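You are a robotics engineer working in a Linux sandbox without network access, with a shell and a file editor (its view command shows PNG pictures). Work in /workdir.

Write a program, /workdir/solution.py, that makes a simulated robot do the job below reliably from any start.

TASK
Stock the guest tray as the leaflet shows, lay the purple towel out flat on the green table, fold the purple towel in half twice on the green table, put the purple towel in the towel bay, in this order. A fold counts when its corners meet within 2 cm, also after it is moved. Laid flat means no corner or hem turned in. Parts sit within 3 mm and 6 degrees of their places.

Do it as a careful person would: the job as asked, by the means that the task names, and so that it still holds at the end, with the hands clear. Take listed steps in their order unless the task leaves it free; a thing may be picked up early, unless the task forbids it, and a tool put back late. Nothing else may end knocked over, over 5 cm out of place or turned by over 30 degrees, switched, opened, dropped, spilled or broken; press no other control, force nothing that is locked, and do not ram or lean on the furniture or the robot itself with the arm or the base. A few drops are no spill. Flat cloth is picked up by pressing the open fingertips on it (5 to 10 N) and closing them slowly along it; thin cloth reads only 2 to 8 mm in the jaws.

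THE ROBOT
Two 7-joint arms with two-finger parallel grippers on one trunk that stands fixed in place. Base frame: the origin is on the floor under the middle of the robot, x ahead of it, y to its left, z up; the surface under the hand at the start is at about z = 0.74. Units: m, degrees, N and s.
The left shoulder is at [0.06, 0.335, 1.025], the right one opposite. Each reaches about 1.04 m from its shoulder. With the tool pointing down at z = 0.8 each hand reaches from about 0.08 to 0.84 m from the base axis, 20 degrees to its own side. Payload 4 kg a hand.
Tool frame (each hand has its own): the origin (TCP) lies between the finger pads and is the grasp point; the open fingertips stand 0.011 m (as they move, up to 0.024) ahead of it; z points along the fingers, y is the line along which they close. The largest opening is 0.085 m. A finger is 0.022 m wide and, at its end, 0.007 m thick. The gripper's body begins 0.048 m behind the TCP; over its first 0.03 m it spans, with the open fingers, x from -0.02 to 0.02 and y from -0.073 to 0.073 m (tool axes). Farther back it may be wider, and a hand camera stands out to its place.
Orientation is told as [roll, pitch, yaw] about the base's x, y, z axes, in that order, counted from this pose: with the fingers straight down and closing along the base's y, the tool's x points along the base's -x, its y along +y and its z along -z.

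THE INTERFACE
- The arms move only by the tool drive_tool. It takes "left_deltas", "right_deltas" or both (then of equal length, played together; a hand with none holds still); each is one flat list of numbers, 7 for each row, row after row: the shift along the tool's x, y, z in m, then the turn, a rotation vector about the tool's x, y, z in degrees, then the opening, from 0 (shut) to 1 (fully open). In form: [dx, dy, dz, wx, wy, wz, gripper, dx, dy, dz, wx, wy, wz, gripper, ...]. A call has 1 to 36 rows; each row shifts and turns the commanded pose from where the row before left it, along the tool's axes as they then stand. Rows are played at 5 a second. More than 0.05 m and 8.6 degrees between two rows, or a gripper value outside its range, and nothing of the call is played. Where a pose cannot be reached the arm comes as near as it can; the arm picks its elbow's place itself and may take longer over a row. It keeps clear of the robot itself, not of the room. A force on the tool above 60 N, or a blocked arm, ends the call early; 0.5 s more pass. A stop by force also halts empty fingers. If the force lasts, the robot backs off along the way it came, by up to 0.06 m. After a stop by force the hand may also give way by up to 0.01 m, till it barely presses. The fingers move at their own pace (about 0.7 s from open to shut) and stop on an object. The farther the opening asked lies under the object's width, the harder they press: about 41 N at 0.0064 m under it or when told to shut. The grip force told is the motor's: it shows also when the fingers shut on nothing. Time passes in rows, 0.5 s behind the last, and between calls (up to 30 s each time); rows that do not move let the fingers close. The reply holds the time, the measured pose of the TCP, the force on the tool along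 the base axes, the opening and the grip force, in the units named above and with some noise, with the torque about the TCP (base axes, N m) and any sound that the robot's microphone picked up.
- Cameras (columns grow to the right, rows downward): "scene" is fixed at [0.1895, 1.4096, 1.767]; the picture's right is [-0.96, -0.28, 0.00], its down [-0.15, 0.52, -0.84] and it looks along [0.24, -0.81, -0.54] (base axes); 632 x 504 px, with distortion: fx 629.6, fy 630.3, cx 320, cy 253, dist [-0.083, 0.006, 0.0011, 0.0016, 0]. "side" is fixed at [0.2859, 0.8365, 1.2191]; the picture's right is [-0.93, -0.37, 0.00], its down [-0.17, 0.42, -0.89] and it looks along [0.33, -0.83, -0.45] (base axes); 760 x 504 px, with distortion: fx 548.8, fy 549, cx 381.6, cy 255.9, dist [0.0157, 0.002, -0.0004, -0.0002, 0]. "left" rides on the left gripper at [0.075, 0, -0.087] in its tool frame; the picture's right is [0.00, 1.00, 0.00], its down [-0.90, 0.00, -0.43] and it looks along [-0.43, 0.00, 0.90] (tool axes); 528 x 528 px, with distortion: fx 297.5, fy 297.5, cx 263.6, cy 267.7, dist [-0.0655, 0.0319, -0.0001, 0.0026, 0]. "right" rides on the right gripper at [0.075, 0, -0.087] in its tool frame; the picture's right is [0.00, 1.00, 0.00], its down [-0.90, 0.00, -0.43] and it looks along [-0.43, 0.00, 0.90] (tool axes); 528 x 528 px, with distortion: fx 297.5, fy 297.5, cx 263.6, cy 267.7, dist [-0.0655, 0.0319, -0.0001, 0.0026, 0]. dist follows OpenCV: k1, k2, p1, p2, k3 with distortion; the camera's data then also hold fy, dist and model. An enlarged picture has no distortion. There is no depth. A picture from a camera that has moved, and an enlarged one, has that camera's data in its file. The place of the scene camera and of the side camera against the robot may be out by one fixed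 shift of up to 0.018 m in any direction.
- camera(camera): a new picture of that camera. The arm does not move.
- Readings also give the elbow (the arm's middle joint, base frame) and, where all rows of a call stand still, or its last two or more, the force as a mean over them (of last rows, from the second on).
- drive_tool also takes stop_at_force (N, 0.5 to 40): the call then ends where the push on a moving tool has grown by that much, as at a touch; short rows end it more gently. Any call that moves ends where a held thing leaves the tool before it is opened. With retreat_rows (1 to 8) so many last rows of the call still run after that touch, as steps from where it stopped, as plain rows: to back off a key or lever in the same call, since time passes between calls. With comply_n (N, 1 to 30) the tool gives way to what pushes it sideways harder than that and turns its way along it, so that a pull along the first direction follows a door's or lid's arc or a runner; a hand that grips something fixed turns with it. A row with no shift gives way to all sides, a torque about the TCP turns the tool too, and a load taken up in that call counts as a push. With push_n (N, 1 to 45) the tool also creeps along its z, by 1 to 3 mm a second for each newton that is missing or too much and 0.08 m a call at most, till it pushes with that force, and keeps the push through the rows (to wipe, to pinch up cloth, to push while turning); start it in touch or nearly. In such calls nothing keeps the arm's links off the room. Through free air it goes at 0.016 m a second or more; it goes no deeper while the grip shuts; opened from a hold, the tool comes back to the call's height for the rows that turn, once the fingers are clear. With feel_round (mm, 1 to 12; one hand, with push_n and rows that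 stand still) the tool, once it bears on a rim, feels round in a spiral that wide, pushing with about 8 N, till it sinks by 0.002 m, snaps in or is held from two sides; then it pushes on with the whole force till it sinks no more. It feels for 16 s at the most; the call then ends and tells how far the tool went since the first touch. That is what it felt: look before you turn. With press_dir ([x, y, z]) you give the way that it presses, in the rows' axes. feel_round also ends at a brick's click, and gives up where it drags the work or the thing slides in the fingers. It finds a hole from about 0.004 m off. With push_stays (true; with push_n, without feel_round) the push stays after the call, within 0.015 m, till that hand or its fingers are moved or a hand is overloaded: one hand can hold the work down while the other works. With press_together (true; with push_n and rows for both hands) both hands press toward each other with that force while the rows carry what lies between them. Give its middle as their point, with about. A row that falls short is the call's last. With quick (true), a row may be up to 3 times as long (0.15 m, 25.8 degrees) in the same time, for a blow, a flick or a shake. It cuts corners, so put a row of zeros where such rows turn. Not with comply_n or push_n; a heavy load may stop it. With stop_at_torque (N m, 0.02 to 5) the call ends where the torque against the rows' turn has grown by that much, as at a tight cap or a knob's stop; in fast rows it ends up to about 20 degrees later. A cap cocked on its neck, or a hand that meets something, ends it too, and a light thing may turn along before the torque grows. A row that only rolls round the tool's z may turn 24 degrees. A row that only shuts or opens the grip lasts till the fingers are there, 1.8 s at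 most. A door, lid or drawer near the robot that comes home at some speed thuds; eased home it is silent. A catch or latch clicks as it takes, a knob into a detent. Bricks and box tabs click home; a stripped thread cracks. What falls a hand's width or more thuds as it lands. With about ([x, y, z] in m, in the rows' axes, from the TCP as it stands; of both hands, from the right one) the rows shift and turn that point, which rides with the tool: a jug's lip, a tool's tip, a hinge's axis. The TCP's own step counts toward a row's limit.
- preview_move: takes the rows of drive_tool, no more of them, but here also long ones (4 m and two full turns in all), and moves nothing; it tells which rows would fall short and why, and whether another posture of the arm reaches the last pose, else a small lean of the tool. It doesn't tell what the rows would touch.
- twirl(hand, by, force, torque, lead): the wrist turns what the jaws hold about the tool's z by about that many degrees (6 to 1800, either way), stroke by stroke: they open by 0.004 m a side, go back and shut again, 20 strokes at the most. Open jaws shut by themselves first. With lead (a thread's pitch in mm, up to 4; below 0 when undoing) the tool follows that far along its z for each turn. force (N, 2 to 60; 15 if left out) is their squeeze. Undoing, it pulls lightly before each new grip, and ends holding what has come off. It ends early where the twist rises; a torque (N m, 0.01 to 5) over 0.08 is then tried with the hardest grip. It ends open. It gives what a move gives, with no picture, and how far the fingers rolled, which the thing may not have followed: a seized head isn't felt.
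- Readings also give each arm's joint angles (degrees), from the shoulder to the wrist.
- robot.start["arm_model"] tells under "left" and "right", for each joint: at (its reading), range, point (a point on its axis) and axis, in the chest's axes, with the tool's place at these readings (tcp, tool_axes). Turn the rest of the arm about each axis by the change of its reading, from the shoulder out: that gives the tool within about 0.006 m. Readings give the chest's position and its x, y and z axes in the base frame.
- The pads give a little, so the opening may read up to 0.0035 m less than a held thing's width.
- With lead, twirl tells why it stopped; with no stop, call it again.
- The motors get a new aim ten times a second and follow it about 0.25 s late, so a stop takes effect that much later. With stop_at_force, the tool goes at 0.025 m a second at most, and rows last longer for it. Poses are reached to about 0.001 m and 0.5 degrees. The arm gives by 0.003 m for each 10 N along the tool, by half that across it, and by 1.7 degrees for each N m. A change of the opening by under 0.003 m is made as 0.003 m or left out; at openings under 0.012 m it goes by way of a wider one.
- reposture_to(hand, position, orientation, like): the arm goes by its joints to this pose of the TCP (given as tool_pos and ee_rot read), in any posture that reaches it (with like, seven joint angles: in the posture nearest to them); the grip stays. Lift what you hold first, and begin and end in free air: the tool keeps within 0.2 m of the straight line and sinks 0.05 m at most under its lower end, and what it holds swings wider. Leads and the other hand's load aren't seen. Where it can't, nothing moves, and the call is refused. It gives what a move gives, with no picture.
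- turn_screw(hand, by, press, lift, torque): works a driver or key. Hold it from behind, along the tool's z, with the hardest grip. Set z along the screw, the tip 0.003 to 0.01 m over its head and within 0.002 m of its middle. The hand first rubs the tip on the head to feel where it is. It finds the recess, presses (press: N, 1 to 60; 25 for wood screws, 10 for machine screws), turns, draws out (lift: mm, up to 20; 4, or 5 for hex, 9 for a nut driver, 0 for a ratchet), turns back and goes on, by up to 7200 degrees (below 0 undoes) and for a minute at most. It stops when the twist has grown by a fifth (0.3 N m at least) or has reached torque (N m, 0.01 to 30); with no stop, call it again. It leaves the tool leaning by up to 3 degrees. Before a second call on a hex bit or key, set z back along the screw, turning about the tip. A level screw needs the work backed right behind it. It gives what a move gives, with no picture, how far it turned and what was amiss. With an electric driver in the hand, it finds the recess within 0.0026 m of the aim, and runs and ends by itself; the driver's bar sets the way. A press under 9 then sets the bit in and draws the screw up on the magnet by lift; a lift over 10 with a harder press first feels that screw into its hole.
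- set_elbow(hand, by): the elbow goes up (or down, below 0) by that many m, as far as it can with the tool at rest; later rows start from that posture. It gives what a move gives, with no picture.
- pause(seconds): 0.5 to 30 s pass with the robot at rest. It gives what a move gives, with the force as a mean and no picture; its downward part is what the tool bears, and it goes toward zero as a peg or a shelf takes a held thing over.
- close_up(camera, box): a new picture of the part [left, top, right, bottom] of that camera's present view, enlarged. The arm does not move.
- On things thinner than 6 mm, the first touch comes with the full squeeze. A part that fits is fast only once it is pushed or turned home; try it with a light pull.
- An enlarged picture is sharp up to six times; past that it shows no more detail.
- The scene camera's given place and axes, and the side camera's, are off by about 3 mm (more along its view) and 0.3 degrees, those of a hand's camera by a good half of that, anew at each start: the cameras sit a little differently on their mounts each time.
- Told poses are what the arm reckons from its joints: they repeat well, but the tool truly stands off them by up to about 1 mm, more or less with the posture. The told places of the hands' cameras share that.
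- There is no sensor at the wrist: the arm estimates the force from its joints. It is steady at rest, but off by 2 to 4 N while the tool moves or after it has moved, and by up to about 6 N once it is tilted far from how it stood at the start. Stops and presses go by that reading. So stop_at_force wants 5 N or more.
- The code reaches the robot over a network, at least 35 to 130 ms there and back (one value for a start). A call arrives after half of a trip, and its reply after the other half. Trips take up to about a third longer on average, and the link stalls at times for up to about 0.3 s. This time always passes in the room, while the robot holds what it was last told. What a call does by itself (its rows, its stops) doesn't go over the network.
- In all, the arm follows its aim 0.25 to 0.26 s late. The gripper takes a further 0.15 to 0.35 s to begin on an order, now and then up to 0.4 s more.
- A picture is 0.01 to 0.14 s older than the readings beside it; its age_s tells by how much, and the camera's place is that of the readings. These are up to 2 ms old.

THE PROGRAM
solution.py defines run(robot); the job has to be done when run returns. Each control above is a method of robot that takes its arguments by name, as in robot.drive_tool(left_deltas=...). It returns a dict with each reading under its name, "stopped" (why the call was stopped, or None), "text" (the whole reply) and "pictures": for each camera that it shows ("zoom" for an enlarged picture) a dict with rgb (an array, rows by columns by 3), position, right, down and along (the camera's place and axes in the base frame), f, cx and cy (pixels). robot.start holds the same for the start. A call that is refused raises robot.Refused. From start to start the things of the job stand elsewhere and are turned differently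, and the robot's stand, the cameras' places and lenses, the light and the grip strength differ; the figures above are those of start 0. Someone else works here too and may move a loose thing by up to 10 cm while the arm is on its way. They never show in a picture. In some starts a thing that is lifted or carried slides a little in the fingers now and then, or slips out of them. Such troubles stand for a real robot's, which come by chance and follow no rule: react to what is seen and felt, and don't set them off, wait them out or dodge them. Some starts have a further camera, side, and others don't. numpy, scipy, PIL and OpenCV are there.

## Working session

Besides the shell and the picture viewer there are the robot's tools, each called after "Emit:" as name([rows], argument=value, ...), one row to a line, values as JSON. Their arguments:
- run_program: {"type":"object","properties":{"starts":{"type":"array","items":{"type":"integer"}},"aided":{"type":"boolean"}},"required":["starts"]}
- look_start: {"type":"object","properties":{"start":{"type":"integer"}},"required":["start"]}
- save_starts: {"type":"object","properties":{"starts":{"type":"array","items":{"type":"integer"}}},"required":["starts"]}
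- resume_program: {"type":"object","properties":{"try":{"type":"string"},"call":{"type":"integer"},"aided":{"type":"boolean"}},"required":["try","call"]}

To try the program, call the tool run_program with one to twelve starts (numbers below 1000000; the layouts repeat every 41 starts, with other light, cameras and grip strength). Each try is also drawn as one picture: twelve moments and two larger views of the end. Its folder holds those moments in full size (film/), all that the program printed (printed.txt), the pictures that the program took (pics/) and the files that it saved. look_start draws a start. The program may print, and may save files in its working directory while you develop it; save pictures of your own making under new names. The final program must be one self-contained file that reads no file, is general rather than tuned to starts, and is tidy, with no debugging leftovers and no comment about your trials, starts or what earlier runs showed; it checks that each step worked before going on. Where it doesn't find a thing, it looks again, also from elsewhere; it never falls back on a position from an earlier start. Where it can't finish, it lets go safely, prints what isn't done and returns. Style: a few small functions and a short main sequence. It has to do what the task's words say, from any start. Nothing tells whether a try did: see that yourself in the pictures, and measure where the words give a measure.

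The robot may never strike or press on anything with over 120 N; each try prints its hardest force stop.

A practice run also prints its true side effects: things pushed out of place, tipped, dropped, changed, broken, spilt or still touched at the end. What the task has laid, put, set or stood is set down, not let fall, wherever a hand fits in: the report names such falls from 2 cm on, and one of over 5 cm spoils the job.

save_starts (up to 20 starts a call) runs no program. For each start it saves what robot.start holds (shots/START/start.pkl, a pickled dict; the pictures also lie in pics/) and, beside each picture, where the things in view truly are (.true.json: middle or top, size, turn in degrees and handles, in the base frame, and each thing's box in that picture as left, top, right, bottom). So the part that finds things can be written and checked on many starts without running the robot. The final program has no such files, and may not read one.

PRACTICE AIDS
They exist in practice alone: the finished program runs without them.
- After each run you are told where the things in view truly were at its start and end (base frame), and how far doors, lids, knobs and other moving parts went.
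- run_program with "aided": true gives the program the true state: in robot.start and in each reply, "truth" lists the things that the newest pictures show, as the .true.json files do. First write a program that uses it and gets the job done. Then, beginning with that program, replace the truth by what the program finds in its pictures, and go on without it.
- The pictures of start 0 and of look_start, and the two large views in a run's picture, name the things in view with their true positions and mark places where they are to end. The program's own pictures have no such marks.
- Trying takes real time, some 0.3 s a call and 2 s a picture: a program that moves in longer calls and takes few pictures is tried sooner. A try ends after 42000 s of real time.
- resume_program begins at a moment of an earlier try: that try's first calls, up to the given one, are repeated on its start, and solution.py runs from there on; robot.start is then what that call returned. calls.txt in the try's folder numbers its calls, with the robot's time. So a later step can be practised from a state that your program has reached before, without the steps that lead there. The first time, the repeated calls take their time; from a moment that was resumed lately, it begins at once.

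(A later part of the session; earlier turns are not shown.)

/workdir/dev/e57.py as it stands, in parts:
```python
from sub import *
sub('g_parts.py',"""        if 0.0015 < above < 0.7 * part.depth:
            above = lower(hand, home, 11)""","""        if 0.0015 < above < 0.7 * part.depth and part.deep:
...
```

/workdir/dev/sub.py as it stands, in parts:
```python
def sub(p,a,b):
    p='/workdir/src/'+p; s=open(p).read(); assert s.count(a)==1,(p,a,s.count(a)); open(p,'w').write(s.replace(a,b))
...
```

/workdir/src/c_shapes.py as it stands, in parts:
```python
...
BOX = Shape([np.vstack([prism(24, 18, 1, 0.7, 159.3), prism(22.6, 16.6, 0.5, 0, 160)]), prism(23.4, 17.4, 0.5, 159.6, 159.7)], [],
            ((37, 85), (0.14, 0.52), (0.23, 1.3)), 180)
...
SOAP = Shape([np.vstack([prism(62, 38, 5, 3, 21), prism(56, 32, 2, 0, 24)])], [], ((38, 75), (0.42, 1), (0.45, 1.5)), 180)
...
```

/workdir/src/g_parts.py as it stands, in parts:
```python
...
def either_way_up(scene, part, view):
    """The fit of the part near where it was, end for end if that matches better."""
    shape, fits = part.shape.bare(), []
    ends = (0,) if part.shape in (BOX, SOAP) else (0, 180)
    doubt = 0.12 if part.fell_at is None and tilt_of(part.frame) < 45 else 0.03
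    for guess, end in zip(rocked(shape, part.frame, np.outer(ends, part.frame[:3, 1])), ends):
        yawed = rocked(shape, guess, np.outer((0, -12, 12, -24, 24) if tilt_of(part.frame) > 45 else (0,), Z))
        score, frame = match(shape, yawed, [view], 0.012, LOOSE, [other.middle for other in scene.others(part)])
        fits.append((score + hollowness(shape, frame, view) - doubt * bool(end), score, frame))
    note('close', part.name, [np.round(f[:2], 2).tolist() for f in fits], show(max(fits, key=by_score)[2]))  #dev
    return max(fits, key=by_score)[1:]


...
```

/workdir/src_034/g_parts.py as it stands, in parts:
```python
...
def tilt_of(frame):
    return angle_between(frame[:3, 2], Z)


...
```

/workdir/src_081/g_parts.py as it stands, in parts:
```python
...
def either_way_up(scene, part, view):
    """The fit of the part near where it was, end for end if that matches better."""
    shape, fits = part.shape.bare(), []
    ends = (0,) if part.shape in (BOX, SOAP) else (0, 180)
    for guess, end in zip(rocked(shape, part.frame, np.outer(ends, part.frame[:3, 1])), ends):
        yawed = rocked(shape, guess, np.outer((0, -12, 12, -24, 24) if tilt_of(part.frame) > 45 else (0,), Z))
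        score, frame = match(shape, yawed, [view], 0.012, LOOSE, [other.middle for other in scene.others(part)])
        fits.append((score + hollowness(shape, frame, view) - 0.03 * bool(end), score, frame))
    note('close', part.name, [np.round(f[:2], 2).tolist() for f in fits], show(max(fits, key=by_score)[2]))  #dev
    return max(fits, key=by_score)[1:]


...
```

```bash
cd /workdir/dev && python3 - <<'E'
from sub import *
sub('g_parts.py', """    ends = (0,) if part.shape in (BOX, SOAP) else (0, 180)
    doubt = 0.12 if part.fell_at is None and tilt_of(part.frame) < 45 else 0.03
""", """    tumbled = part.fell_at is not None or tilt_of(part.frame) > 45
    ends = (0, 180) if tumbled and part.shape not in (BOX, SOAP) else (0,)
""")
sub('g_parts.py', "- doubt * bool(end), score, frame))", "- 0.03 * bool(end), score, frame))")
sub('g_parts.py', '"""The fit of the part near where it was, end for end if that matches better."""', '"""The fit of the part near where it was; for one that has tumbled, end for end if that matches better."""')
E
cat tx.py; python3 tx.py 084; cat ../src/h_towel.py
```

```text
# towel experiments, one line a try. Offsets in mm (toward near edge, toward open end) from corner C
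import sys,re,glob,numpy as np
def events(d):
    T=open(d+'/log.txt').read(); L=T.split('\n'); ev=[]
    for a,b in zip(L,L[1:]):
        m=re.search(r'\[(\d+) .*TOWEL (\w+)',a)
        if m and 'true' in b: ev.append((m.group(2),np.array(eval(re.search(r'true (\[\[.*\]\])',b).group(1)),float),a,int(m.group(1))))
    return T,ev
def rel(q,o,ref=None): return (q[:,:2]-(q[2,:2] if ref is None else ref))@np.array([[o[1],-o[0]],o]).T
def worst(q):
    D=np.linalg.norm(q[:,None]-q[None],axis=-1); return max(D[0,1],D[2,3],D[0,3],D[1,2]),D.max()
s=lambda q,k=(0,1,3):' '.join('%3d,%3d'%tuple(np.round(q[i])) for i in k)
def one(d):
    T,ev=events(d); r=dict(name=d.split('/')[-1].replace('_start','_'),var=(re.findall(r'VAR (.*)',T) or [''])[0].replace("'",'').replace(': ','=').replace('0.0','.0'),draws=sum(e[0]=='laid' for e in ev),trouble=len(re.findall('Trouble:',T)))
    m=re.findall(r'AIM (\[\[.*\]\]) (\w)\w* (\S+)',T); t=[i for i,e in enumerate(ev) if e[0]=='turned']
    if m and len(t)>1:
        p=np.array(eval(m[-1][0]),float)[:,:2]; o=(p[1]-p[0])/np.linalg.norm(p[1]-p[0]); i=t[-1]; c0=ev[i-2][1]
        r.update(hand=m[-1][1]+m[-1][2],strip=np.vstack([rel(c0,o,c0[1,:2])[:1],rel(c0,o)[3:]]),w=re.findall(r"', ([0-9.]+)",ev[i-1][2])[0])
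        mid=(p[2]+p[3]+o*45)/2; r['aim']=rel(np.array([c0[1,:2]-2*o*((c0[1,:2]-mid)@o)+(p[3]-p[2])-o*((p[3]-p[2])@o)]),o,c0[2,:2])[0]
        r['fold']=rel(ev[i+1][1],o); r['z']=ev[i+1][1][:,2]-740
    m=re.findall(r'outward \[(.*)\]',T); st=[e for e in ev if e[0]=='stowed']
    if m and st: r['bay']=rel(st[-1][1],np.array(list(map(float,m[-1].split())))[:2]); r['zb']=st[-1][1][:,2]-745
    return r
def load(runs): return [one(d) for run in runs for d in sorted(glob.glob(f'/workdir/runs/{run}_start*'))]
if __name__=='__main__':
    for r in load(sys.argv[1:]):
        print(r['name'].ljust(7),'d%d T%d'%(r['draws'],r['trouble']),end=' ')
        if 'fold' in r: print(r['hand'].ljust(3),'AB,DC',s(r['strip'],(0,1)),'| aim',s([r['aim']],(0,)),'| ABD',s(r['fold']),'zB%3d'%r['z'][1],'[%2d %2d]'%worst(r['fold']),end=' ')
        if 'bay' in r: print('| bay',s(r['bay']),'zB%3d'%r['zb'][1],'[%2d %2d]'%worst(r['bay']),end=' ')
        print(r['var'])
084_658 d2 T3 l1  AB,DC  -3,  8   5, -5 | aim   0,  7 | ABD   4, 12   1, -1   7, -4 zB 21 [16 16] | bay   2,  9   3,-13   5, -2 zB 20 [22 22] 
084_700 d2 T0 l1  AB,DC   0, 13   0, -6 | aim  -4,  4 | ABD   1, -2  -5, -6   3, -7 zB 24 [ 7  8] | bay   2,  1  -1, -4   1,  3 zB 22 [ 5  8] 
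084_704 d1 T1 r1  AB,DC  -1,  8   0, -1 | aim  -3,  9 | ABD   2, 12  -5,  9   3, -1 zB 22 [13 13] | bay   3,  6  -1,  2   2,  6 zB 20 [ 6  6] 
084_708 d2 T0 l1  AB,DC   1, 12   3, -5 | aim  -3,  8 | ABD   2,  9   0,  0   5, -5 zB 21 [14 14] | bay   2,  9   0, -5   3,  1 zB 21 [13 13] 
084_710 d1 T0 l1  AB,DC  -2, 15   0, -2 | aim  -2,  8 | ABD  -3,  4  -2,  1   2, -2 zB 21 [ 7  7] | bay  -5,  7   6,  2  -3,  9 zB 19 [12 12] 
084_717 d2 T2 l1  AB,DC   1, 10   1, -4 | aim  -7,  9 | ABD   1,  2  -3, -6   3, -3 zB 21 [ 8  8] | bay   2,  5  -3, -2   0,  9 zB 20 [ 9 11] 
084_720 d3 T1 l1  AB,DC   4, 15  -2, -2 | aim  -7, 10 | ABD   2, 10  -3,  4   1, -2 zB 24 [12 12] | bay   4, 11  -5,  3   0,  7 zB 25 [12 12] 
084_723 d2 T0 r1  AB,DC   2, 12   3, -6 | aim  -4,  4 | ABD   2, 10  -3,  4   6, -6 zB 25 [16 16] | bay   2,  7  -7,  4   2,  5 zB 24 [ 9  9] 
084_725 d1 T0 l1  AB,DC   0, 13   0, -1 | aim  -6, 11 | ABD   2,  6  -2,  5   3,  0 zB 22 [ 6  7] | bay   2,  5  -1,  3   0,  5 zB 21 [ 5  5] 
084_727 d0 T13 
084_731 d2 T0 l1  AB,DC  -1,  9   0, -7 | aim  -3,  6 | ABD  -1,  7  -6,  2   2, -7 zB 23 [14 14] | bay  -5,  5 -12,  5  -1, -4 zB 23 [13 15] 
084_735 d2 T0 l1  AB,DC   0,  8   3, -3 | aim  -2,  7 | ABD   2, 11   0, -1   5, -3 zB 24 [14 14] | bay   1,  9   3,-13   4, -1 zB 22 [21 21] 

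# ---------------------------------------------------------------- the towel

SIDE, LAYER = 0.317, 0.006
BITE = 0.05  # how far the jaws are open when they come down on an edge
OUTSIDE = 0.004  # how far outside an edge the outer finger comes down
FLAP = 0.045  # how far a pinched edge unrolls when it is let go
CORNER_HOLD = 0.013  # how far from a corner a hem is taken, so that the corner itself is in the jaws
SKEWS = (0.015, -0.002)  # how far the left and the right corner are led to the right in the first fold
EXTRA_LEANS = sorted((max(along, -2 * along) + 3 * abs(across), along, across)
                     for along in range(-30, 41, 5) for across in range(-18, 19, 6))
# The last stations of the fingertips that lay the folded towel down: ahead, aside, height, and the hand's lean.
# Leaning back over the towel lifts the lowest corners, so that they fall with the others; the pull aside smooths it.
STRAIGHT = [(-0.03, 0, 0.045, 10), (0, 0, 0.025, 10)]
SMOOTHING = [(-0.055, 0.018, 0.045, 10), (-0.005, 0.018, 0.025, -25), (0, -0.005, 0.025, -25)]
ALL_LAYERS = 0.0113  # the least that the jaws read when they have a sure hold on four layers
PACKET_HOLDS = ((0.064, 0.024), (0.064, 0), (0.072, 0))  # the bite, and how far from the middle toward the hems
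SWERVE = 3  # how far the folded towel turns to the right when it is drawn by a hold beside its middle
PACKET = Shape([prism(175, 100, 0, 0, 120)], [], None, 180)  # the folded towel, hanging from the jaws


@dataclass
class Outline:
    """The towel from above. Its corners run far left, near left, near right, far right."""
    corners: np.ndarray
    area: float
    rim: np.ndarray

    @property
    def middle(self):
        return self.corners.mean(0)

    @property
    def lengths(self):
        return np.linalg.norm(self.corners - np.roll(self.corners, -1, axis=0), axis=1)

    def ends(self, side):
        return self.corners[side % 4], self.corners[(side + 1) % 4]

    def outward(self, side):
        first, last = self.ends(side)
        return np.cross(unit(last - first), Z)

    def edge(self, point, outward):
        """How far out the towel reaches on a finger's breadth, along the line through a point."""
        near = self.rim[abs((self.rim - point) @ np.cross(Z, outward)) < 0.011]
        return point + outward * ((near - point) @ outward).max()

    def shown_in(self, view, height):
        """Whether the towel still ends here, as far as the view tells."""
        inward = 0.012 * unit(self.middle - self.rim)
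        inside, outside = self.rim + Z * height + inward, self.rim + Z * height - inward
        purple = view.coloured(TOWEL_COLOUR)
        seen = view.sees(inside) & view.sees(outside)
        agree = (sample(purple, view.project(inside)) - sample(purple, view.project(outside)))[seen]
        note('shown', len(agree), round(float(agree.mean()), 2))  #dev
        return agree.sum() >= 0.6 * len(agree)

    def measures(self, depth, width, tolerance):
        """Whether it is a full rectangle of this size."""
        diagonals = np.linalg.norm(self.corners[:2] - self.corners[2:], axis=1)
        return (abs(self.lengths - (depth, width, depth, width)).max() < tolerance and np.ptp(diagonals) < 2 * tolerance
                and abs(self.area - depth * width) < tolerance * (depth + width))


LEFT, NEAR, RIGHT, FAR = range(4)


@dataclass
class Pinch:
    """One hand's hold on an edge of the towel: the outer finger comes down beside it, the inner one on it."""
    hand: Hand
    edge: np.ndarray
    outward: np.ndarray
    sense: int  # on which side the hand's camera is
    width: float
    layers: int = 1

    def tool(self, tips, outward=None, tilt=0):
        """The pose with the shut fingertips at this point."""
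        outward = self.outward if outward is None else outward
        return backed(tool_pose(tips, heading(outward) + 90 * self.sense, np.cross(Z, outward) * tilt), tip_ahead(0))

    @property
    def flap(self):
        """How much of the towel comes into the jaws."""
        return self.width - OUTSIDE

    def closing(self, width):
        """The pose at this opening with the inner finger on its spot and the outer one low over the table."""
        tilt = np.radians(5 * self.layers)
        tilt = min(tilt, 0.003 * self.layers / max(width, 0.001))
        inner = self.edge - self.outward * self.flap + Z * (0.0035 * self.layers)
        middle = inner + (self.outward * np.cos(tilt) - Z * np.sin(tilt)) * width / 2
        return backed(self.tool(middle, tilt=np.degrees(tilt)), tip_ahead(width) - tip_ahead(0))

    @property
    def start(self):
        return self.closing(self.width)


def sharpened(rough, neighbours, rim, reach):
    """Where the two edges meet that run from a rounded corner toward its neighbours, going by their first stretch."""
    corner = rough
    for _ in range(3):
        normals, offsets = [], []
        for neighbour in neighbours:
            along = unit(neighbour - corner)
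            across = np.array([-along[1], along[0]])
            ahead, aside = (rim - corner) @ along, (rim - corner) @ across
            near = (0.004 < ahead) & (ahead < reach) & (abs(aside) < 0.007)
            if near.sum() < 8 or np.ptp(ahead[near]) < 0.005:
                return rough
            slope, offset = np.polyfit(ahead[near], aside[near], 1)
            normals.append(across - slope * along)
            offsets.append(normals[-1] @ corner + offset)
        corner = np.linalg.lstsq(normals, offsets, rcond=None)[0]
    return corner if distance(corner, rough) < 0.008 else rough


def trace(scene, views, height):
    """The outline, in these views, of the towel with its edges at this height."""
    steps = np.arange(-0.3, 0.3, 0.001)
    points = GRID[scene.towel].mean(0) + steps[:, None, None] * X + steps[:, None] * Y + height * Z
    patch = largest(overhead(views, [view.coloured(TOWEL_COLOUR) for view in views], points) > 0.6)
    if patch.sum() < 5000:
        raise Trouble('the towel is not to be seen')
    patch = ndimage.binary_fill_holes(patch)
    rim = points[ndimage.binary_dilation(patch) & ~patch][:, :2]
    hull = cv2.approxPolyDP(cv2.convexHull(np.float32(rim)), 0.001, True)[:, 0]
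    rough = np.array(max(itertools.combinations(hull, 4), key=lambda four: cv2.contourArea(np.array(four))), float)
    rough = np.roll(rough, -rough.sum(1).argmax(), axis=0)
    corners = [sharpened(rough[i], rough[[i - 1, i - 3]], rim, 0.011 + height) for i in range(4)]
    return Outline(np.insert(corners, 2, TABLE, axis=1), patch.sum() * 1e-6, np.insert(rim, 2, TABLE, axis=1))


def look_at_towel(scene, layers):
    """Look down on the towel with both cameras."""
    for _ in range(2):
        if not scene.towel.any():
            raise Trouble('the towel is not to be seen')
        middle = GRID[scene.towel].mean(0)
        for hand in scene.arms.hands:
            over = tool_pose(flat(middle) + (0, 0.145 * hand.side, 1.06), 90 * hand.side)
            travel(scene, hand, within_reach(hand, over), JAWS)
        scene.arms.play()
        views = [scene.look(hand) for hand in scene.arms.hands]
        scene.map_table(views)
        if scene.towel.any() and distance(GRID[scene.towel].mean(0), middle) < 0.06:
            break
    outline = trace(scene, views, LAYER * layers)
    tnote('look', outline, views)  #dev
    return outline


def together(goals, stride=0.02):
    """Queue straight moves that the hands begin and end together."""
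    rows = max(len(hand.path(hand.aim, hand.yaw, goal, stride)[0]) for hand, goal in goals.items())
    for hand, goal in goals.items():
        hand.go(goal, rows=rows)


def take(scene, pinches, outline=None):
    """Press the open fingertips down, and draw the outer finger in while the inner one holds still."""
    for pinch in pinches:
        travel(scene, pinch.hand, backed(pinch.start, 0.06), pinch.width)
    scene.arms.play()
    for pinch in pinches:
        pinch.hand.arrive()
    if outline and not outline.shown_in(scene.look(pinch.hand), LAYER * pinch.layers):
        raise Trouble('the towel is no longer where it was')
    together({pinch.hand: moved(pinch.start, 0.002 * Z) for pinch in pinches})
    scene.arms.play()
    for pinch in pinches:
        widths = pinch.width * np.clip(np.arange(13, -4, -1) / 11, 0, 1)
        offset = pinch.hand.aim @ inverse(pinch.start)
        for leading, width in zip(widths[1:], widths):
            pinch.hand.step(offset @ pinch.closing((leading + width) / 2), width)
    scene.arms.play(push_n=7)
    tnote('pinched', [(p.hand.name, p.hand.reading('width'), 'G%.1f' % p.hand.reading('grip_force'), p.hand.reading('force'), np.round(p.hand.aim[:3, 3], 4), round((p.edge - place(p.hand.aim, 0.024 * Z)) @ p.outward, 4), p.hand.reading('joint angles')) for p in pinches])  #dev
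    for pinch in pinches:
        if not min(0.0026 * pinch.layers, 0.008) < pinch.hand.reading('width') < 0.012 + 0.003 * pinch.layers:
            raise Trouble('the fingers missed the towel')


def let_go(scene, hands, *strokes):
    """Open the jaws in strokes, each a shift of the hands and an opening, and rise."""
    for hand in hands:
        for shift, width in strokes:
            start, opening = hand.aim, max(hand.opening, hand.reading('width'))
            for part in (1 / 4, 2 / 4, 3 / 4, 1, 1):
                hand.step(within_reach(hand, moved(start, shift * part)), opening + (width - opening) * part)
        for rise, stride in ((0.03, 0.01), (0.05, 0.025)):
            hand.go(within_reach(hand, moved(hand.aim, rise * Z)), stride=stride)
    scene.arms.play()
    tnote('let go')  #dev


def unroll(scene, hands, onward):
    """Let go of an edge that has been turned over: it is curled up in the jaws, and has to unroll onward."""
    let_go(scene, hands, (-0.018 * onward, 0.043), (0.045 * onward + 0.004 * Z, 0.06))


def hem_pinches(scene, outline, side, insets, width):
    """Both hands' holds on the near or far hem, so far from its left and right end."""
    ends = sorted(outline.ends(side), key=lambda corner: -corner[1])
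    along, outward = unit(ends[0] - ends[1]), outline.outward(side)
    facing = int(np.sign(outward[0]))
    return [Pinch(hand, outline.edge(end - along * inset * hand.side, outward), outward, hand.side * facing, width)
            for hand, end, inset in zip(scene.arms.hands, ends, insets)]


def flat_spot(scene):
    """The pose of the square of table where the spread towel has most room and both hands reach it."""
    free = scene.table
    for thing in (scene.tray, scene.board, scene.leaflet):
        free = free & ~thing.covers(GRID)
    room = np.minimum(ndimage.distance_transform_edt(free) * CELL, 0.035)
    room += 0.1 * np.minimum(ndimage.distance_transform_edt(~scene.tray.covers(GRID)) * CELL, 0.1)
    middles, best = GRID[::2, ::2].reshape(-1, 3), (-np.inf, None)
    square = np.array([turn(Z, yaw) @ (0.5, at, 0) for yaw in range(0, 360, 90) for at in np.arange(-0.5, 0.5, 0.1)]) * SIDE
    for yaw in range(-20, 21, 5):
        worth = on_grid(room, middles[:, None] + square @ turn(Z, yaw).T).min(1) - 1e-4 * abs(yaw) - 0.02 * middles[:, 0]
        for hand in scene.arms.hands:
            far, near = (np.linalg.norm(flat(middles + turn(Z, yaw) @ (ahead, 0.13 * hand.side, 0) - hand.shoulder), axis=1)
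                         for ahead in (0.14, -0.12))
            worth -= np.maximum(far - 0.7, 0) + np.maximum(0.29 - near, 0)
        best = max(best, (worth.max(), pose(middles[worth.argmax()], turn(Z, yaw))), key=by_score)
    note('flat spot', round(best[0], 4), show(best[1]))  #dev
    return best[1]


def draw_out(scene, outline, side, lift):
    """Take the near or far hem with both hands and draw the towel out over the table, if need be after lifting it clear."""
    spot, insets = flat_spot(scene), (0.018, 0.018) if lift else (0.06, 0.014)
    pinches = hem_pinches(scene, outline, side, insets, BITE if lift else 0.047)
    take(scene, pinches)
    span = min(distance(pinches[0].edge, pinches[1].edge) + 0.01, SIDE - sum(insets) - 0.004)
    outward, hanging = spot[:3, 0] * (1 if side == FAR else -1), SIDE - BITE

    def carry(onward, height, stride):
        middle = spot[:3, 3] + outward * (onward - SIDE / 2) + spot[:3, 1] * (insets[1] - insets[0]) / 2 + Z * height
        lean = -90 * max(height - 0.03, 0) * np.sign(outward[0])
        tools = [pinch.tool(middle + spot[:3, 1] * pinch.hand.side * span / 2, outward, lean) for pinch in pinches]
        together({pinch.hand: within_reach(pinch.hand, tool) for pinch, tool in zip(pinches, tools)}, stride)

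    together({pinch.hand: moved(pinch.hand.aim, 0.02 * Z) for pinch in pinches}, 0.01)
    if lift:
        carry(SIDE / 2 + (outline.middle - spot[:3, 3]) @ outward, hanging + 0.03, 0.025)
        carry(-0.015, hanging + 0.03, 0.025)
        carry(-0.015, hanging + 0.01, 0.025)
        carry(hanging - 0.025, 0.03, 0.02)
    carry(hanging, 0.03, 0.012)
    carry(hanging, 0.015, 0.012)
    scene.arms.play()
    tnote('laid')  #dev
    let_go(scene, scene.arms.hands, (0 * Z, 0.05))


def lay_flat(scene):
    """Draw the towel out till it lies flat, and tell its outline. A pleat left at one hem falls out when the other is taken."""
    for attempt, side in enumerate((NEAR, NEAR, FAR, NEAR, FAR, None)):
        outline = look_at_towel(scene, 1)
        if outline.measures(SIDE, SIDE, 0.018):
            return outline
        if side:
            draw_out(scene, outline, side, lift=attempt > 0)
    raise Trouble('the towel does not lie flat')


def turn_over(scene, pinches, targets, height):
    """Carry the pinched edge in an arc, till the fingertips stand over the targets at this height."""
    starts = [place(pinch.hand.aim, tip_ahead(0) * Z) for pinch in pinches]
    for angle in np.linspace(0, np.pi, 17)[1:]:
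        part, rise = (1 - np.cos(angle)) / 2, Z * (0.105 * np.sin(angle) + height)
        together({pinch.hand: pinch.tool(start + ((target - start) * part + rise) * angle / np.pi)
                  for pinch, start, target in zip(pinches, starts, targets)}, 0.04)
    scene.arms.play()
    tnote('turned')  #dev


def fold_toward(scene):
    """The first fold, once the towel lies flat: both hands lay the far hem on the near one.

    The upper layer goes a little to the right, since it gains on the lower one in the second fold.
    """
    outline = lay_flat(scene)
    scene.hem = outline.ends(NEAR)
    pinches = hem_pinches(scene, outline, FAR, (CORNER_HOLD, CORNER_HOLD), BITE)
    take(scene, pinches, outline)
    onward = outline.outward(NEAR)
    right = np.cross(Z, onward)
    targets = [corner - onward * FLAP + right * (CORNER_HOLD * hand.side + skew)
               for hand, corner, skew in zip(scene.arms.hands, outline.ends(NEAR), SKEWS)]
    turn_over(scene, pinches, targets, 0.022)
    unroll(scene, scene.arms.hands, onward)


def ease(obstacles, pinch, tools):
    """How well a hand gets to these poses: clear of everything, and well within its reach."""
    points = hand_points(round(1000 * pinch.width))
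    gap = min(min(obstacles.gaps(place(tool, points))[1:], default=1) for tool in tools)
    _, spans, _, _, windings = zip(*map(pinch.hand.posture, tools))
    strain = 0.1 * max(max(spans) - 0.66, 0) + 1e-4 * max(np.abs(windings).max() - 120, 0)
    return min(gap, 0.02) - strain - sum(not pinch.hand.reaches(tool) for tool in tools)


def near_corners(outline, hem):
    """Where the near corners of the folded strip lie, going by its outline and by where the lower hem lay before."""
    if max(np.linalg.norm(outline.rim - corner, axis=1).min() for corner in hem) > 0.018:
        hem = outline.ends(NEAR)
    leftward = unit(hem[0] - hem[1])
    onward = np.cross(Z, leftward)
    for corner, outward in zip(hem, (leftward, -leftward)):
        overhang = (outline.edge(corner - 0.025 * outward, onward) - corner) @ onward
        yield outline.edge(corner - 0.022 * onward, outward) + onward * (0.022 + min(overhang, overhang / 2))


def fold_across(scene):
    """The second fold: one hand lays the left end on the right one, so that the near corners meet."""
    outline = look_at_towel(scene, 2)
    if not outline.measures(SIDE / 2, SIDE, 0.04):
        raise Trouble('the towel is not folded in half')
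    left, right = near_corners(outline, scene.hem)
    outward = unit(left - right)
    onward = np.cross(Z, outward)
    edge = outline.edge(left - onward * 0.067, outward)
    target = edge - outward * ((2 * edge - left - right) @ outward - FLAP + 0.006) - onward * 0.004
    options = [Pinch(hand, edge, outward, sense, BITE, 2) for hand in scene.arms.hands for sense in (1, -1)]
    obstacles = Obstacles(scene)
    pinch = max(options, key=lambda option: ease(obstacles, option, [option.start, option.tool(target + 0.03 * Z)]))
    note('AIM', mm([left, right, edge, target]), pinch.hand.name, pinch.sense)  #dev
    park(scene, pinch.hand.other)
    take(scene, [pinch], outline)
    turn_over(scene, [pinch], [target], 0.034)
    unroll(scene, [pinch.hand], -outward)


def laying(pinch, outline, tips, outward, ending):
    """The poses that lay the hanging towel down till the fingertips are over a point, and what their leans cost."""
    hanging = (pinch.edge - outline.edge(pinch.edge, -pinch.outward)) @ pinch.outward - pinch.flap
    ahead, aside, *_ = ending[0]
    stations = [(ahead + 0.03 - hanging, aside, hanging + clearance, 10) for clearance in (0.05, 0.02)] + ending
    sideways, yaw, way, cost = np.cross(Z, outward), heading(outward) + 90 * pinch.sense, [], 0
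    for ahead, aside, height, lean in stations:
        at = tips + outward * ahead + sideways * aside + Z * height
        for awkwardness, along, across in EXTRA_LEANS:
            tool = backed(tool_pose(at, yaw, (lean + along) * sideways + across * outward), tip_ahead(0))
            if pinch.hand.reaches(tool):
                break
        way.append(tool)
        cost += (5 if lean < 0 else 1) * awkwardness
    return way, cost


def plan_stowing(scene, outline, bite, aside):
    """The best hold on the folded towel's open end, the way it then points in the bay, and the poses that lay it there."""
    hand, obstacles = scene.arms.right, Obstacles(scene)
    outward = unit(np.mean(outline.ends(RIGHT), axis=0) - np.mean(outline.ends(LEFT), axis=0))
    edge = outline.edge(outline.middle + aside * outline.outward(NEAR), outward)
    options = []
    for sense, quarter in itertools.product((1, -1), range(4)):
        pinch = Pinch(hand, edge, outward, sense, bite, 4)
        tips = (edge - outward * (pinch.flap - 0.002) - outline.middle) @ turn(Z, heading(outward))
        laid = scene.bay @ pose(rotation=turn(Z, 90 * quarter + SWERVE))
        way, leaning = laying(pinch, outline, place(laid, tips), laid[:3, 0], SMOOTHING)
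        turning = abs(hand.unwound(way[0]) - hand.unwound(pinch.start))
        options.append((ease(obstacles, pinch, [pinch.start, *way]) - 2e-5 * turning - 5e-5 * leaning, pinch, laid[:3, 0], way))
    note('stow options', [round(float(o[0]), 4) for o in options], [np.int32(yaw_and_lean(t)[1] @ pose(rotation=turn(Z, heading(max(options, key=by_score)[2])))[:3, :2]).tolist() for t in max(options, key=by_score)[3]])  #dev
    return max(options, key=by_score)[1:]


def lies_in_bay(scene):
    """Look down on the bay, find the tray again, and tell whether the towel lies within the bay's walls."""
    hand, middle = scene.arms.right, scene.bay[:3, 3]
    travel(scene, hand, within_reach(hand, tool_pose(middle + 0.28 * Z, heading(middle - hand.shoulder))), JAWS).arrive()
    view = scene.look(hand)
    sight_tray(scene, view, BAY)
    if sample(view.coloured(TOWEL_COLOUR), view.project(place(scene.bay, loop(150, 150, 40, 15)))).mean() < 0.3:
        return False
    scene.map_table([view])
    outline = trace(scene, [view], 0.03)
    tnote('stowed', outline, [view])  #dev
    note('in bay', mm(place(inverse(scene.bay), outline.rim).min(0)), mm(place(inverse(scene.bay), outline.rim).max(0)))  #dev
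    if abs(place(inverse(scene.bay), outline.rim)).max() > 0.11:
        raise Trouble('the towel lies over the wall of the bay')
    return True


def let_packet_go(scene, pinch, outward):
    """Open the jaws with the inner finger at rest, so that the layers unroll without being drawn along."""
    let_go(scene, [pinch.hand], (outward * (pinch.width - pinch.hand.reading('width')) / 2 + 0.005 * Z, pinch.flap))


def lift_packet(scene, hand):
    """Pick the folded towel up, by another hold if the lowest layer is barely held. Tells how to lay it down."""
    for hold in PACKET_HOLDS:
        hold = VAR.get('hold', hold)  #dev
        outline = look_at_towel(scene, 4)
        if not outline.measures(SIDE / 2, SIDE / 2, 0.035):
            raise Trouble('the towel is not folded in half twice')
        pinch, onward, way = plan_stowing(scene, outline, *hold)
        *rising, lowest = laying(pinch, outline, pinch.edge - pinch.outward * pinch.flap, pinch.outward, STRAIGHT)[0]
        park(scene, hand.other)
        take(scene, [pinch], outline)
        hand.go(lowest, stride=0.018)
        if hand.reading('width') > ALL_LAYERS or hold == PACKET_HOLDS[-1]:
            break
        let_packet_go(scene, pinch, pinch.outward)
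    for tool in rising[::-1]:
        hand.go(tool, stride=0.018)
    hand.play()
    tnote('lifted')  #dev
    hand.load, hand.held, scene.towel = Thing('towel', PACKET), np.eye(4), np.zeros_like(scene.towel)
    return pinch, onward, way


def stow(scene):
    """Take the folded towel by its open end, which keeps the layers together, and lay it into the bay spine first."""
    hand = scene.arms.right
    if VAR.get('plan'): trial(scene)  #dev
    park(scene, hand.other)
    if lies_in_bay(scene):
        return
    pinch, onward, way = lift_packet(scene, hand)
    travel(scene, hand, way[0]).play()
    tnote('over')  #dev
    for tool in way[1:]:
        hand.go(tool, stride=0.015)
    hand.play()
    tnote('in', (hand.reading('width'), hand.reading('grip_force'), hand.reading('force')))  #dev
    hand.load = None
    let_packet_go(scene, pinch, onward)
    note('bay', show(scene.bay), 'outward', np.round(onward, 2))  #dev
    if not lies_in_bay(scene):
        raise Trouble('the towel has not reached the bay')
```

```bash
cd /workdir/dev && python3 tx.py 081 083 | cut -c1-170; cat st2.py; cat st3.py; cat ../src/y_dev.py | sed -n 1,69p | cut -c1-260
```

```text
081_657 d1 T0 l1  AB,DC   0, 11  -3,  2 | aim  -4, 11 | ABD   9, -2   2, -3   3,  3 zB 22 [ 7  9] | bay   5, -4   4, -8   0, 10 zB 21 [15 19] 
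081_658 d2 T2 l1  AB,DC  -4,  7   5, -6 | aim   2,  7 | ABD   5, 12   5, -2   7, -6 zB 20 [18 18] 
081_661 d1 T0 l1  AB,DC  -1, 11   0, -1 | aim  -2, 11 | ABD   5,  2   1, -3   2, -1 zB 21 [ 6  6] | bay   6, -1   5, -6   1,  7 zB 20 [ 9 13] 
081_662 d2 T0 l1  AB,DC   0, 10   2, -5 | aim  -4,  3 | ABD   1,  7   0, -5   4, -4 zB 21 [12 12] | bay   0,  4  -1, -6   2,  6 zB 22 [10 12] 
081_665 d2 T0 r1  AB,DC  -3, 16  -1, -8 | aim  -2,  1 | ABD  -1,  2  -2,  1   1, -7 zB 24 [ 9  9] | bay  -7, 11   3,  0  -3,  6 zB 20 [14 14] 
081_668 d2 T0 r1  AB,DC  -1, 15  -1, -5 | aim  -4,  5 | ABD   2,  1  -4,  8   1, -5 zB 25 [ 9 13] | bay   3, -4   2,  4   1,  1 zB 20 [ 8  8] 
081_671 d2 T0 r1  AB,DC   0, 15   3,-11 | aim  -1,  6 | ABD   3,  2   2,  3   4,-10 zB 20 [12 13] | bay  -2,  4   4, -3   2, -5 zB 19 [ 9  9] 
081_674 d2 T0 l1  AB,DC  -2, 11   0, -7 | aim  -4,  4 | ABD   3, -1  -3, -5   3, -6 zB 25 [ 7  7] | bay   2, -1  -2, -5   1,  5 zB 24 [ 6 10] 
081_678 d2 T0 l1  AB,DC   3, 12  -1, -5 | aim  -7,  4 | ABD   2,  4  -4, -1   1, -5 zB 23 [ 9  9] | bay   2,  9  -2,  1  -2,  7 zB 24 [ 9  9] 
081_681 d2 T0 r1  AB,DC   1, 11   0, -5 | aim  -5, 10 | ABD   1, 12  -7,  8   3, -6 zB 23 [18 18] | bay  -1, 10 -10,  5   1, -3 zB 22 [13 13] 
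081_685 d3 T0 r1  AB,DC   3, 14  -6,  2 | aim  -7, 13 | ABD   1,  9  -4, 13  -5,  3 zB 23 [13 13] | bay   0,  8  -4,  7 -10, 12 zB 20 [15 15] 
081_690 d2 T0 l1  AB,DC   2, 12  -3, -5 | aim -10,  3 | ABD   0,  2 -11,  2   1, -5 zB 22 [11 13] | bay  -4,  4 -12,  5  -7,  8 zB 20 [13 13] 
083_557 d2 T0 l1  AB,DC   0, 13   0, -5 | aim  -2,  8 | ABD   3, 11   4,  2   4, -5 zB 20 [16 16] | bay   5,  3   4, -6   4, -3 zB 20 [ 9  9] 
083_573 d1 T0 r1  AB,DC   0, 11  -9, -4 | aim  -7,  7 | ABD  -2, 10  -9, 10  -4, -4 zB 21 [14 14] | bay  -5,  9  -8,  8  -8,  7 zB 21 [11 11] 
083_580 d3 T0 l1  AB,DC   5, 12   1, -2 | aim  -8,  8 | ABD   1, 12  -7,  5   4, -1 zB 24 [13 13] | bay  -2, 16 -11,  8   1,  7 zB 23 [13 16] 
083_584 d2 T0 r1  AB,DC  -2, 13   0,-10 | aim  -3,  3 | ABD   4, -1  -2,  0   3,-10 zB 23 [10 11] | bay  -1,  3  -1, -3   1,  0 zB 21 [ 6  6] 
083_592 d2 T4 l1  AB,DC -28, -3  -3, -6 | aim   1,  4 | ABD -21, 15  -3, -2  -1, -7 zB 22 [29 29] | bay  -8, 10   5,-17   3,-10 zB 18 [30 30] 
083_616 d2 T0 l1  AB,DC  -1, 10  -3, -6 | aim  -4,  7 | ABD   1,  7  -4,  0   1, -6 zB 26 [13 13] | bay  -1,  8  -5, -3  -3,  2 zB 27 [11 11] 
083_617 d1 T1 l1  AB,DC  -2, 10  -4,  0 | aim  -5, 13 | ABD -11, 11  -6,  4  -1,  1 zB 21 [14 15] | bay  -8,  9  -8,  4  -4,  9 zB 21 [ 9 11] 
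083_658 d0 T12 
from tx import *
print('name       fold A B D (open) | lat A B D | n bite w  win | pinched: moved in A B C D, z A B C D | lifted z-zB A C D | change A B D (open), lat')
rows=[]
for run in sys.argv[1:]:
  for d in sorted(glob.glob(f'/workdir/runs/{run}_start*')):
    r=one(d)
    if 'bay' not in r or 'fold' not in r: continue
    T,ev=events(d); t=[i for i,e in enumerate(ev) if e[0]=='turned'][-1]; ev=ev[t+1:]
    pins=[i for i,e in enumerate(ev) if e[0]=='pinched']; i=pins[-1]; q0=ev[i-1][1]; qp=ev[i][1]
    m=np.array(eval(re.search(r'look (\[\[.*?\]\])',ev[i-1][2]).group(1)),float); o=m[2]+m[3]-m[0]-m[1]; o/=np.linalg.norm(o)
    w=float(re.findall(r"'right', ([0-9.]+)",ev[i][2])[0])*1000; L=[e for e in ev if e[0]=='lifted'][-1][1]; I=[e for e in ev if e[0]=='in'][-1]
    win=float(re.search(r'in \(([0-9.]+)',I[2]).group(1))*1000; f=rel(q0,o); ch=r['bay']-f
    J=lambda v:' '.join('%3d'%round(x) for x in v); k=[0,1,3]
    rows.append((ch[k,1].mean(),' '.join([r['name'].ljust(8),J(f[k,1]),'|',J(f[k,0]),'|',str(len(pins)),'%4.1f %4.1f |'%(w,win),J(-(qp-q0)[:,:2]@o),'z',J(qp[:,2]-740),'|',J((L[:,2]-L[1,2])[[0,2,3]]),'|',J(ch[k,1]),'lat',J(ch[k,0]),'[%d %d]'%worst(r['bay'])])))
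for _,l in sorted(rows): print(l)
from tx import *
print('name     n w win | fold ABD | at in: open A B C D (rel. final C), z A B C D | bay ABD | len: spine to C')
rows=[]
for run in sys.argv[1:]:
  for d in sorted(glob.glob(f'/workdir/runs/{run}_start*')):
    r=one(d)
    if 'bay' not in r or 'fold' not in r: continue
    T,ev=events(d); t=[i for i,e in enumerate(ev) if e[0]=='turned'][-1]; ev=ev[t+1:]
    pins=[i for i,e in enumerate(ev) if e[0]=='pinched']; i=pins[-1]
    o=np.array(list(map(float,re.findall(r'outward \[(.*)\]',T)[-1].split())))[:2]; bay=np.array(list(map(float,re.findall(r'bay \[(.*?)\] yaw',T)[-1].split())))[:2]
    w=float(re.findall(r"'right', ([0-9.]+)",ev[i][2])[0])*1000; I=[e for e in ev if e[0]=='in'][-1]; E=[e for e in ev if e[0]=='stowed'][-1][1]
    win=float(re.search(r'in \(([0-9.]+)',I[2]).group(1))*1000; k=[0,1,3]; ch=r['bay']-r['fold']
    J=lambda v:' '.join('%3d'%round(x) for x in v)
    rows.append((ch[k,1].mean(),' '.join([r['name'].ljust(8),str(len(pins)),'%4.1f %4.1f |'%(w,win),J(r['fold'][k,1]),'|',J((I[1][:,:2]-bay)@o),'z',J(I[1][:,2]-745),'|',J((E[:,:2]-bay)@o),'z',J(E[:,2]-745),'[%d %d]'%worst(r['bay'])])))
for _,l in sorted(rows): print(l)
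import time, pickle, traceback  #dev
DEV = {'n': 0, 't0': time.time(), 'scene': None, 'last': {}}  #dev
def show(T):  #dev
    return '%s yaw %.1f tilt %.1f' % (np.round(T[:3, 3] * 1000, 1), heading(T[:3, 0]), angle_between(T[:3, 2], Z))  #dev
def note(*a):  #dev
    s = DEV['scene']  #dev
    if s: print('[%d %.0f %.0f]' % (DEV['n'], s.arms.latest['clock'], time.time() - DEV['t0']), *a, file=open('log.txt', 'a'), flush=True)  #dev
def watch(scene):  #dev
    DEV['rng'] = np.random.default_rng(int(abs(sum(scene.arms.latest['left_tool_pos'])) * 1e4)); DEV['scene'] = scene; call = scene.arms.call  #dev
    choose(scene)  #dev
    def spy(control, **k):  #dev
        DEV['n'] += 1; r = call(control, **k)  #dev
        if control == 'camera': DEV['shot'] = r['pictures'][k['camera']]  #dev
        for t in r.get('truth') or []:  #dev
            if 'centre' in t:  #dev
                old = DEV['last'].setdefault(t['name'], []); held = [h.load.name for h in scene.arms.hands if h.load]  #dev
                if old and min(distance(o, t['centre']) for o in old) > 0.01 and not held and DEV['n'] > 3 and 'towel' not in t['name']: note('TRUTH moved', t['name'], t['centre'], t.get('yaw'), t.get('tilt'))  #dev
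                old.append(t['centre'])  #dev
                if 'lid' in t['name'] and t.get('tilt', 0) > 100: DEV['flipped'] = True  #dev
        DEV['truth'] = r.get('truth') or DEV.get('truth'); DEV['all'] = (DEV.get('all', []) + [(DEV['n'], r.get('truth'))] * (control == 'camera'))[-6:]  #dev
        return r  #dev
    scene.arms.call = spy  #dev
def truly(scene, part, frame):  #dev
    m = place(frame, part.shape.middle); ts = [t for t in DEV.get('truth') or [] if 'centre' in t and 'size' in t and abs(t['size'][0] - part.shape.size[0]) < 0.0016 and abs(t['size'][2] - part.shape.size[2]) < 0.002]  #dev
    if not ts: return ''  #dev
    t = min(ts, key=lambda t: distance(m, t['centre'])); return 'TRUE err %s yaw %s tilt %s z %s' % (np.round((m - t['centre']) * 1000, 1), t['yaw'], t['tilt'], t['centre'][2])  #dev
def keep(view, name, items):  #dev
    s = DEV['scene']  #dev
    pickle.dump(dict(truth=DEV.get('truth'), widths={h.name: h.reading('width') for h in s.arms.hands}, rgb=np.uint8(np.clip(view.rgb * 200, 0, 255)), position=view.position, matrix=view.matrix, free=np.packbits(view.free), items=[([k for k, v in globals().ite
def rel(F, E, axes):  #dev
    return '%s r%s' % (np.round((F[:3, 3] - E[:3, 3]) @ axes * 1000, 1), np.round(rotvec(F[:3, :3] @ E[:3, :3].T) @ axes, 1))  #dev
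def dump(scene):  #dev
    pickle.dump(dict(all=DEV.get('all'), latest={k: v for k, v in scene.arms.latest.items() if k != 'pictures'}, things=[(t.name, t.frame, t.lost, getattr(t, 'seated', None)) for t in [scene.tray, scene.board, scene.leaflet, *scene.parts]], holders=[t.frame fo
def tnote(tag, what=None, views=None):  #dev
    s = DEV['scene']  #dev
    if not s: return  #dev
    if DEV['film'] and not views and (DEV['film'] is True or tag in DEV['film']):  #dev
        p = s.arms.robot.start['pictures']; cam = 'side' if 'side' in p else 'scene'; p = p[cam]  #dev
        low = min(s.arms.hands, key=lambda h: h.aim[2, 3]).aim[:3, 3]; c = np.array([p['right'], p['down'], p['along']]) @ (low - (0, 0, 0.04) - p['position'])  #dev
        u, v, h = p['f'] * c[0] / c[2] + p['cx'], p['f'] * c[1] / c[2] + p['cy'], p['f'] * 0.15 / c[2]; H, W = p['rgb'].shape[:2]  #dev
        with suppress(Trouble): cv2.imwrite('t%03d_%s.jpg' % (DEV['n'], tag.replace(' ', '')), cv2.resize(s.arms.call('close_up', camera=cam, box=[int(max(0, u - 1.3 * h)), int(max(0, v - h)), int(min(W, u + 1.3 * h)), int(min(H, v + h))])['pictures']['zoom'][
    if not views and tag in DEV.get('own', ()):  #dev
        h = min(s.arms.hands, key=lambda h: h.aim[2, 3]); cv2.imwrite('t%03d_%s.jpg' % (DEV['n'], tag.replace(' ', '')), s.arms.call('camera', camera=h.name)['pictures'][h.name]['rgb'][:440, :, 2::-1])  #dev
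    t = [t for t in DEV.get('truth') or [] if t['name'] == 'purple towel' and 'own_corners' in t]  #dev
    note('TOWEL', tag, *([np.int32(np.round(what.corners[:, :2] * 1000)).tolist(), np.int32(what.lengths * 1000), round(what.area, 4)] if views else [what or '']))  #dev
    if t: note('   true', np.int32(np.round(np.array(t[0]['own_corners']) * 1000)).tolist(), t[0]['lies_open'], t[0]['top_z'])  #dev
    if views: pickle.dump(dict(true=t and t[0]['own_corners'], towel=GRID[s.towel].mean(0), views=[(np.uint8(np.clip(v.rgb * 200, 0, 255)), v.position, v.matrix, np.packbits(v.free)) for v in views]), open('w%03d.pkl' % DEV['n'], 'wb'))  #dev
    if views:  #dev
        c = what.middle; g = c + np.arange(0.2, -0.2, -0.001)[:, None, None] * X + np.arange(0.2, -0.2, -0.001)[:, None] * Y + 0.01 * Z  #dev
        im = np.uint8(np.clip(overhead(views, [v.rgb * v.free[..., None] for v in views], g[..., None, :].repeat(1, 2)[:, :, 0]) if 0 else sum(sample(v.rgb * v.free[..., None], v.project(g)) for v in views) / np.maximum(sum(v.sees(g) * 1.0 for v in views), 1)[
        px = lambda q: (int(200 - (q[1] - c[1]) * 1000), int(200 - (q[0] - c[0]) * 1000))  #dev
        for q in what.corners: cv2.circle(im, px(q), 3, (255, 255, 0), 1)  #dev
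        for q in (t[0]['own_corners'] if t else []): cv2.circle(im, px(q), 2, (255, 0, 0), -1)  #dev
        cv2.imwrite('t%03d_%s.jpg' % (DEV['n'], tag), im[..., ::-1])  #dev
def fault(part):  #dev
    if part.shape in (DISH, LID) and DEV['rng'].random() < DEV['faults'] and not DEV.get(part.name): DEV[part.name] = 1; note('INJECT fault', part.name); return True  #dev
def inject(arms, options):  #dev
    for hand in arms.hands:  #dev
        if DEV.get('fresh') and isinstance(hand.load, Part) and hand.rows:  #dev
            DEV['fresh'] = False; k = int(DEV['rng'].integers(5, 15)); n = DEV.setdefault('slips ' + hand.load.name, [0])  #dev
            if DEV.get('flip') and hand.load.shape is LID and n[0] < 4 and not DEV.get('flipped') and len(hand.rows) > k + 1 and DEV['rng'].random() < 0.7:  #dev
                n[0] += 1; k = int(DEV['rng'].integers(4, len(hand.rows) - 1)); g = hand.rows[k][6]; rows = hand.rows[:k] + [[0, 0, -0.02, 0, 0, 0, g]] * 2 + [[0, 0, 0, 0, 8.5, 0, g]] * 9 + [[0, 0, 0, 0, 0, 0, 0.9]] * 4 + [[0, 0, 0, 0, -8.5, 0, 0.9]] * 9; hand
                for i in range(0, len(rows), 36): arms.call('drive_tool', **{hand.name + '_deltas': [float(v) for r in rows[i:i + 36] for v in r]})  #dev
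                hand.resume(); note('INJECT flip', hand.name, 'row', k, show(hand.aim @ hand.held)); raise Trouble('injected slip')  #dev
            if DEV['rng'].random() < DEV['slips'] and len(hand.rows) > k + 1 and n[0] < 2:  #dev
                n[0] += 1; rows = hand.rows[:k] + [r[:6] + [min(1, r[6] + 0.15)] for r in hand.rows[k:k + 2]]; hand.opening = rows[-1][6] * JAWS  #dev
                arms.call('drive_tool', **{hand.name + '_deltas': [float(v) for r in rows for v in r]}); hand.resume()  #dev
                note('INJECT slip', hand.load.name, 'row', k, show(hand.aim @ hand.held)); raise Trouble('injected slip')  #dev
def mm(a): return np.int32(np.round(np.array(a) * 1000)).tolist()  #dev
```

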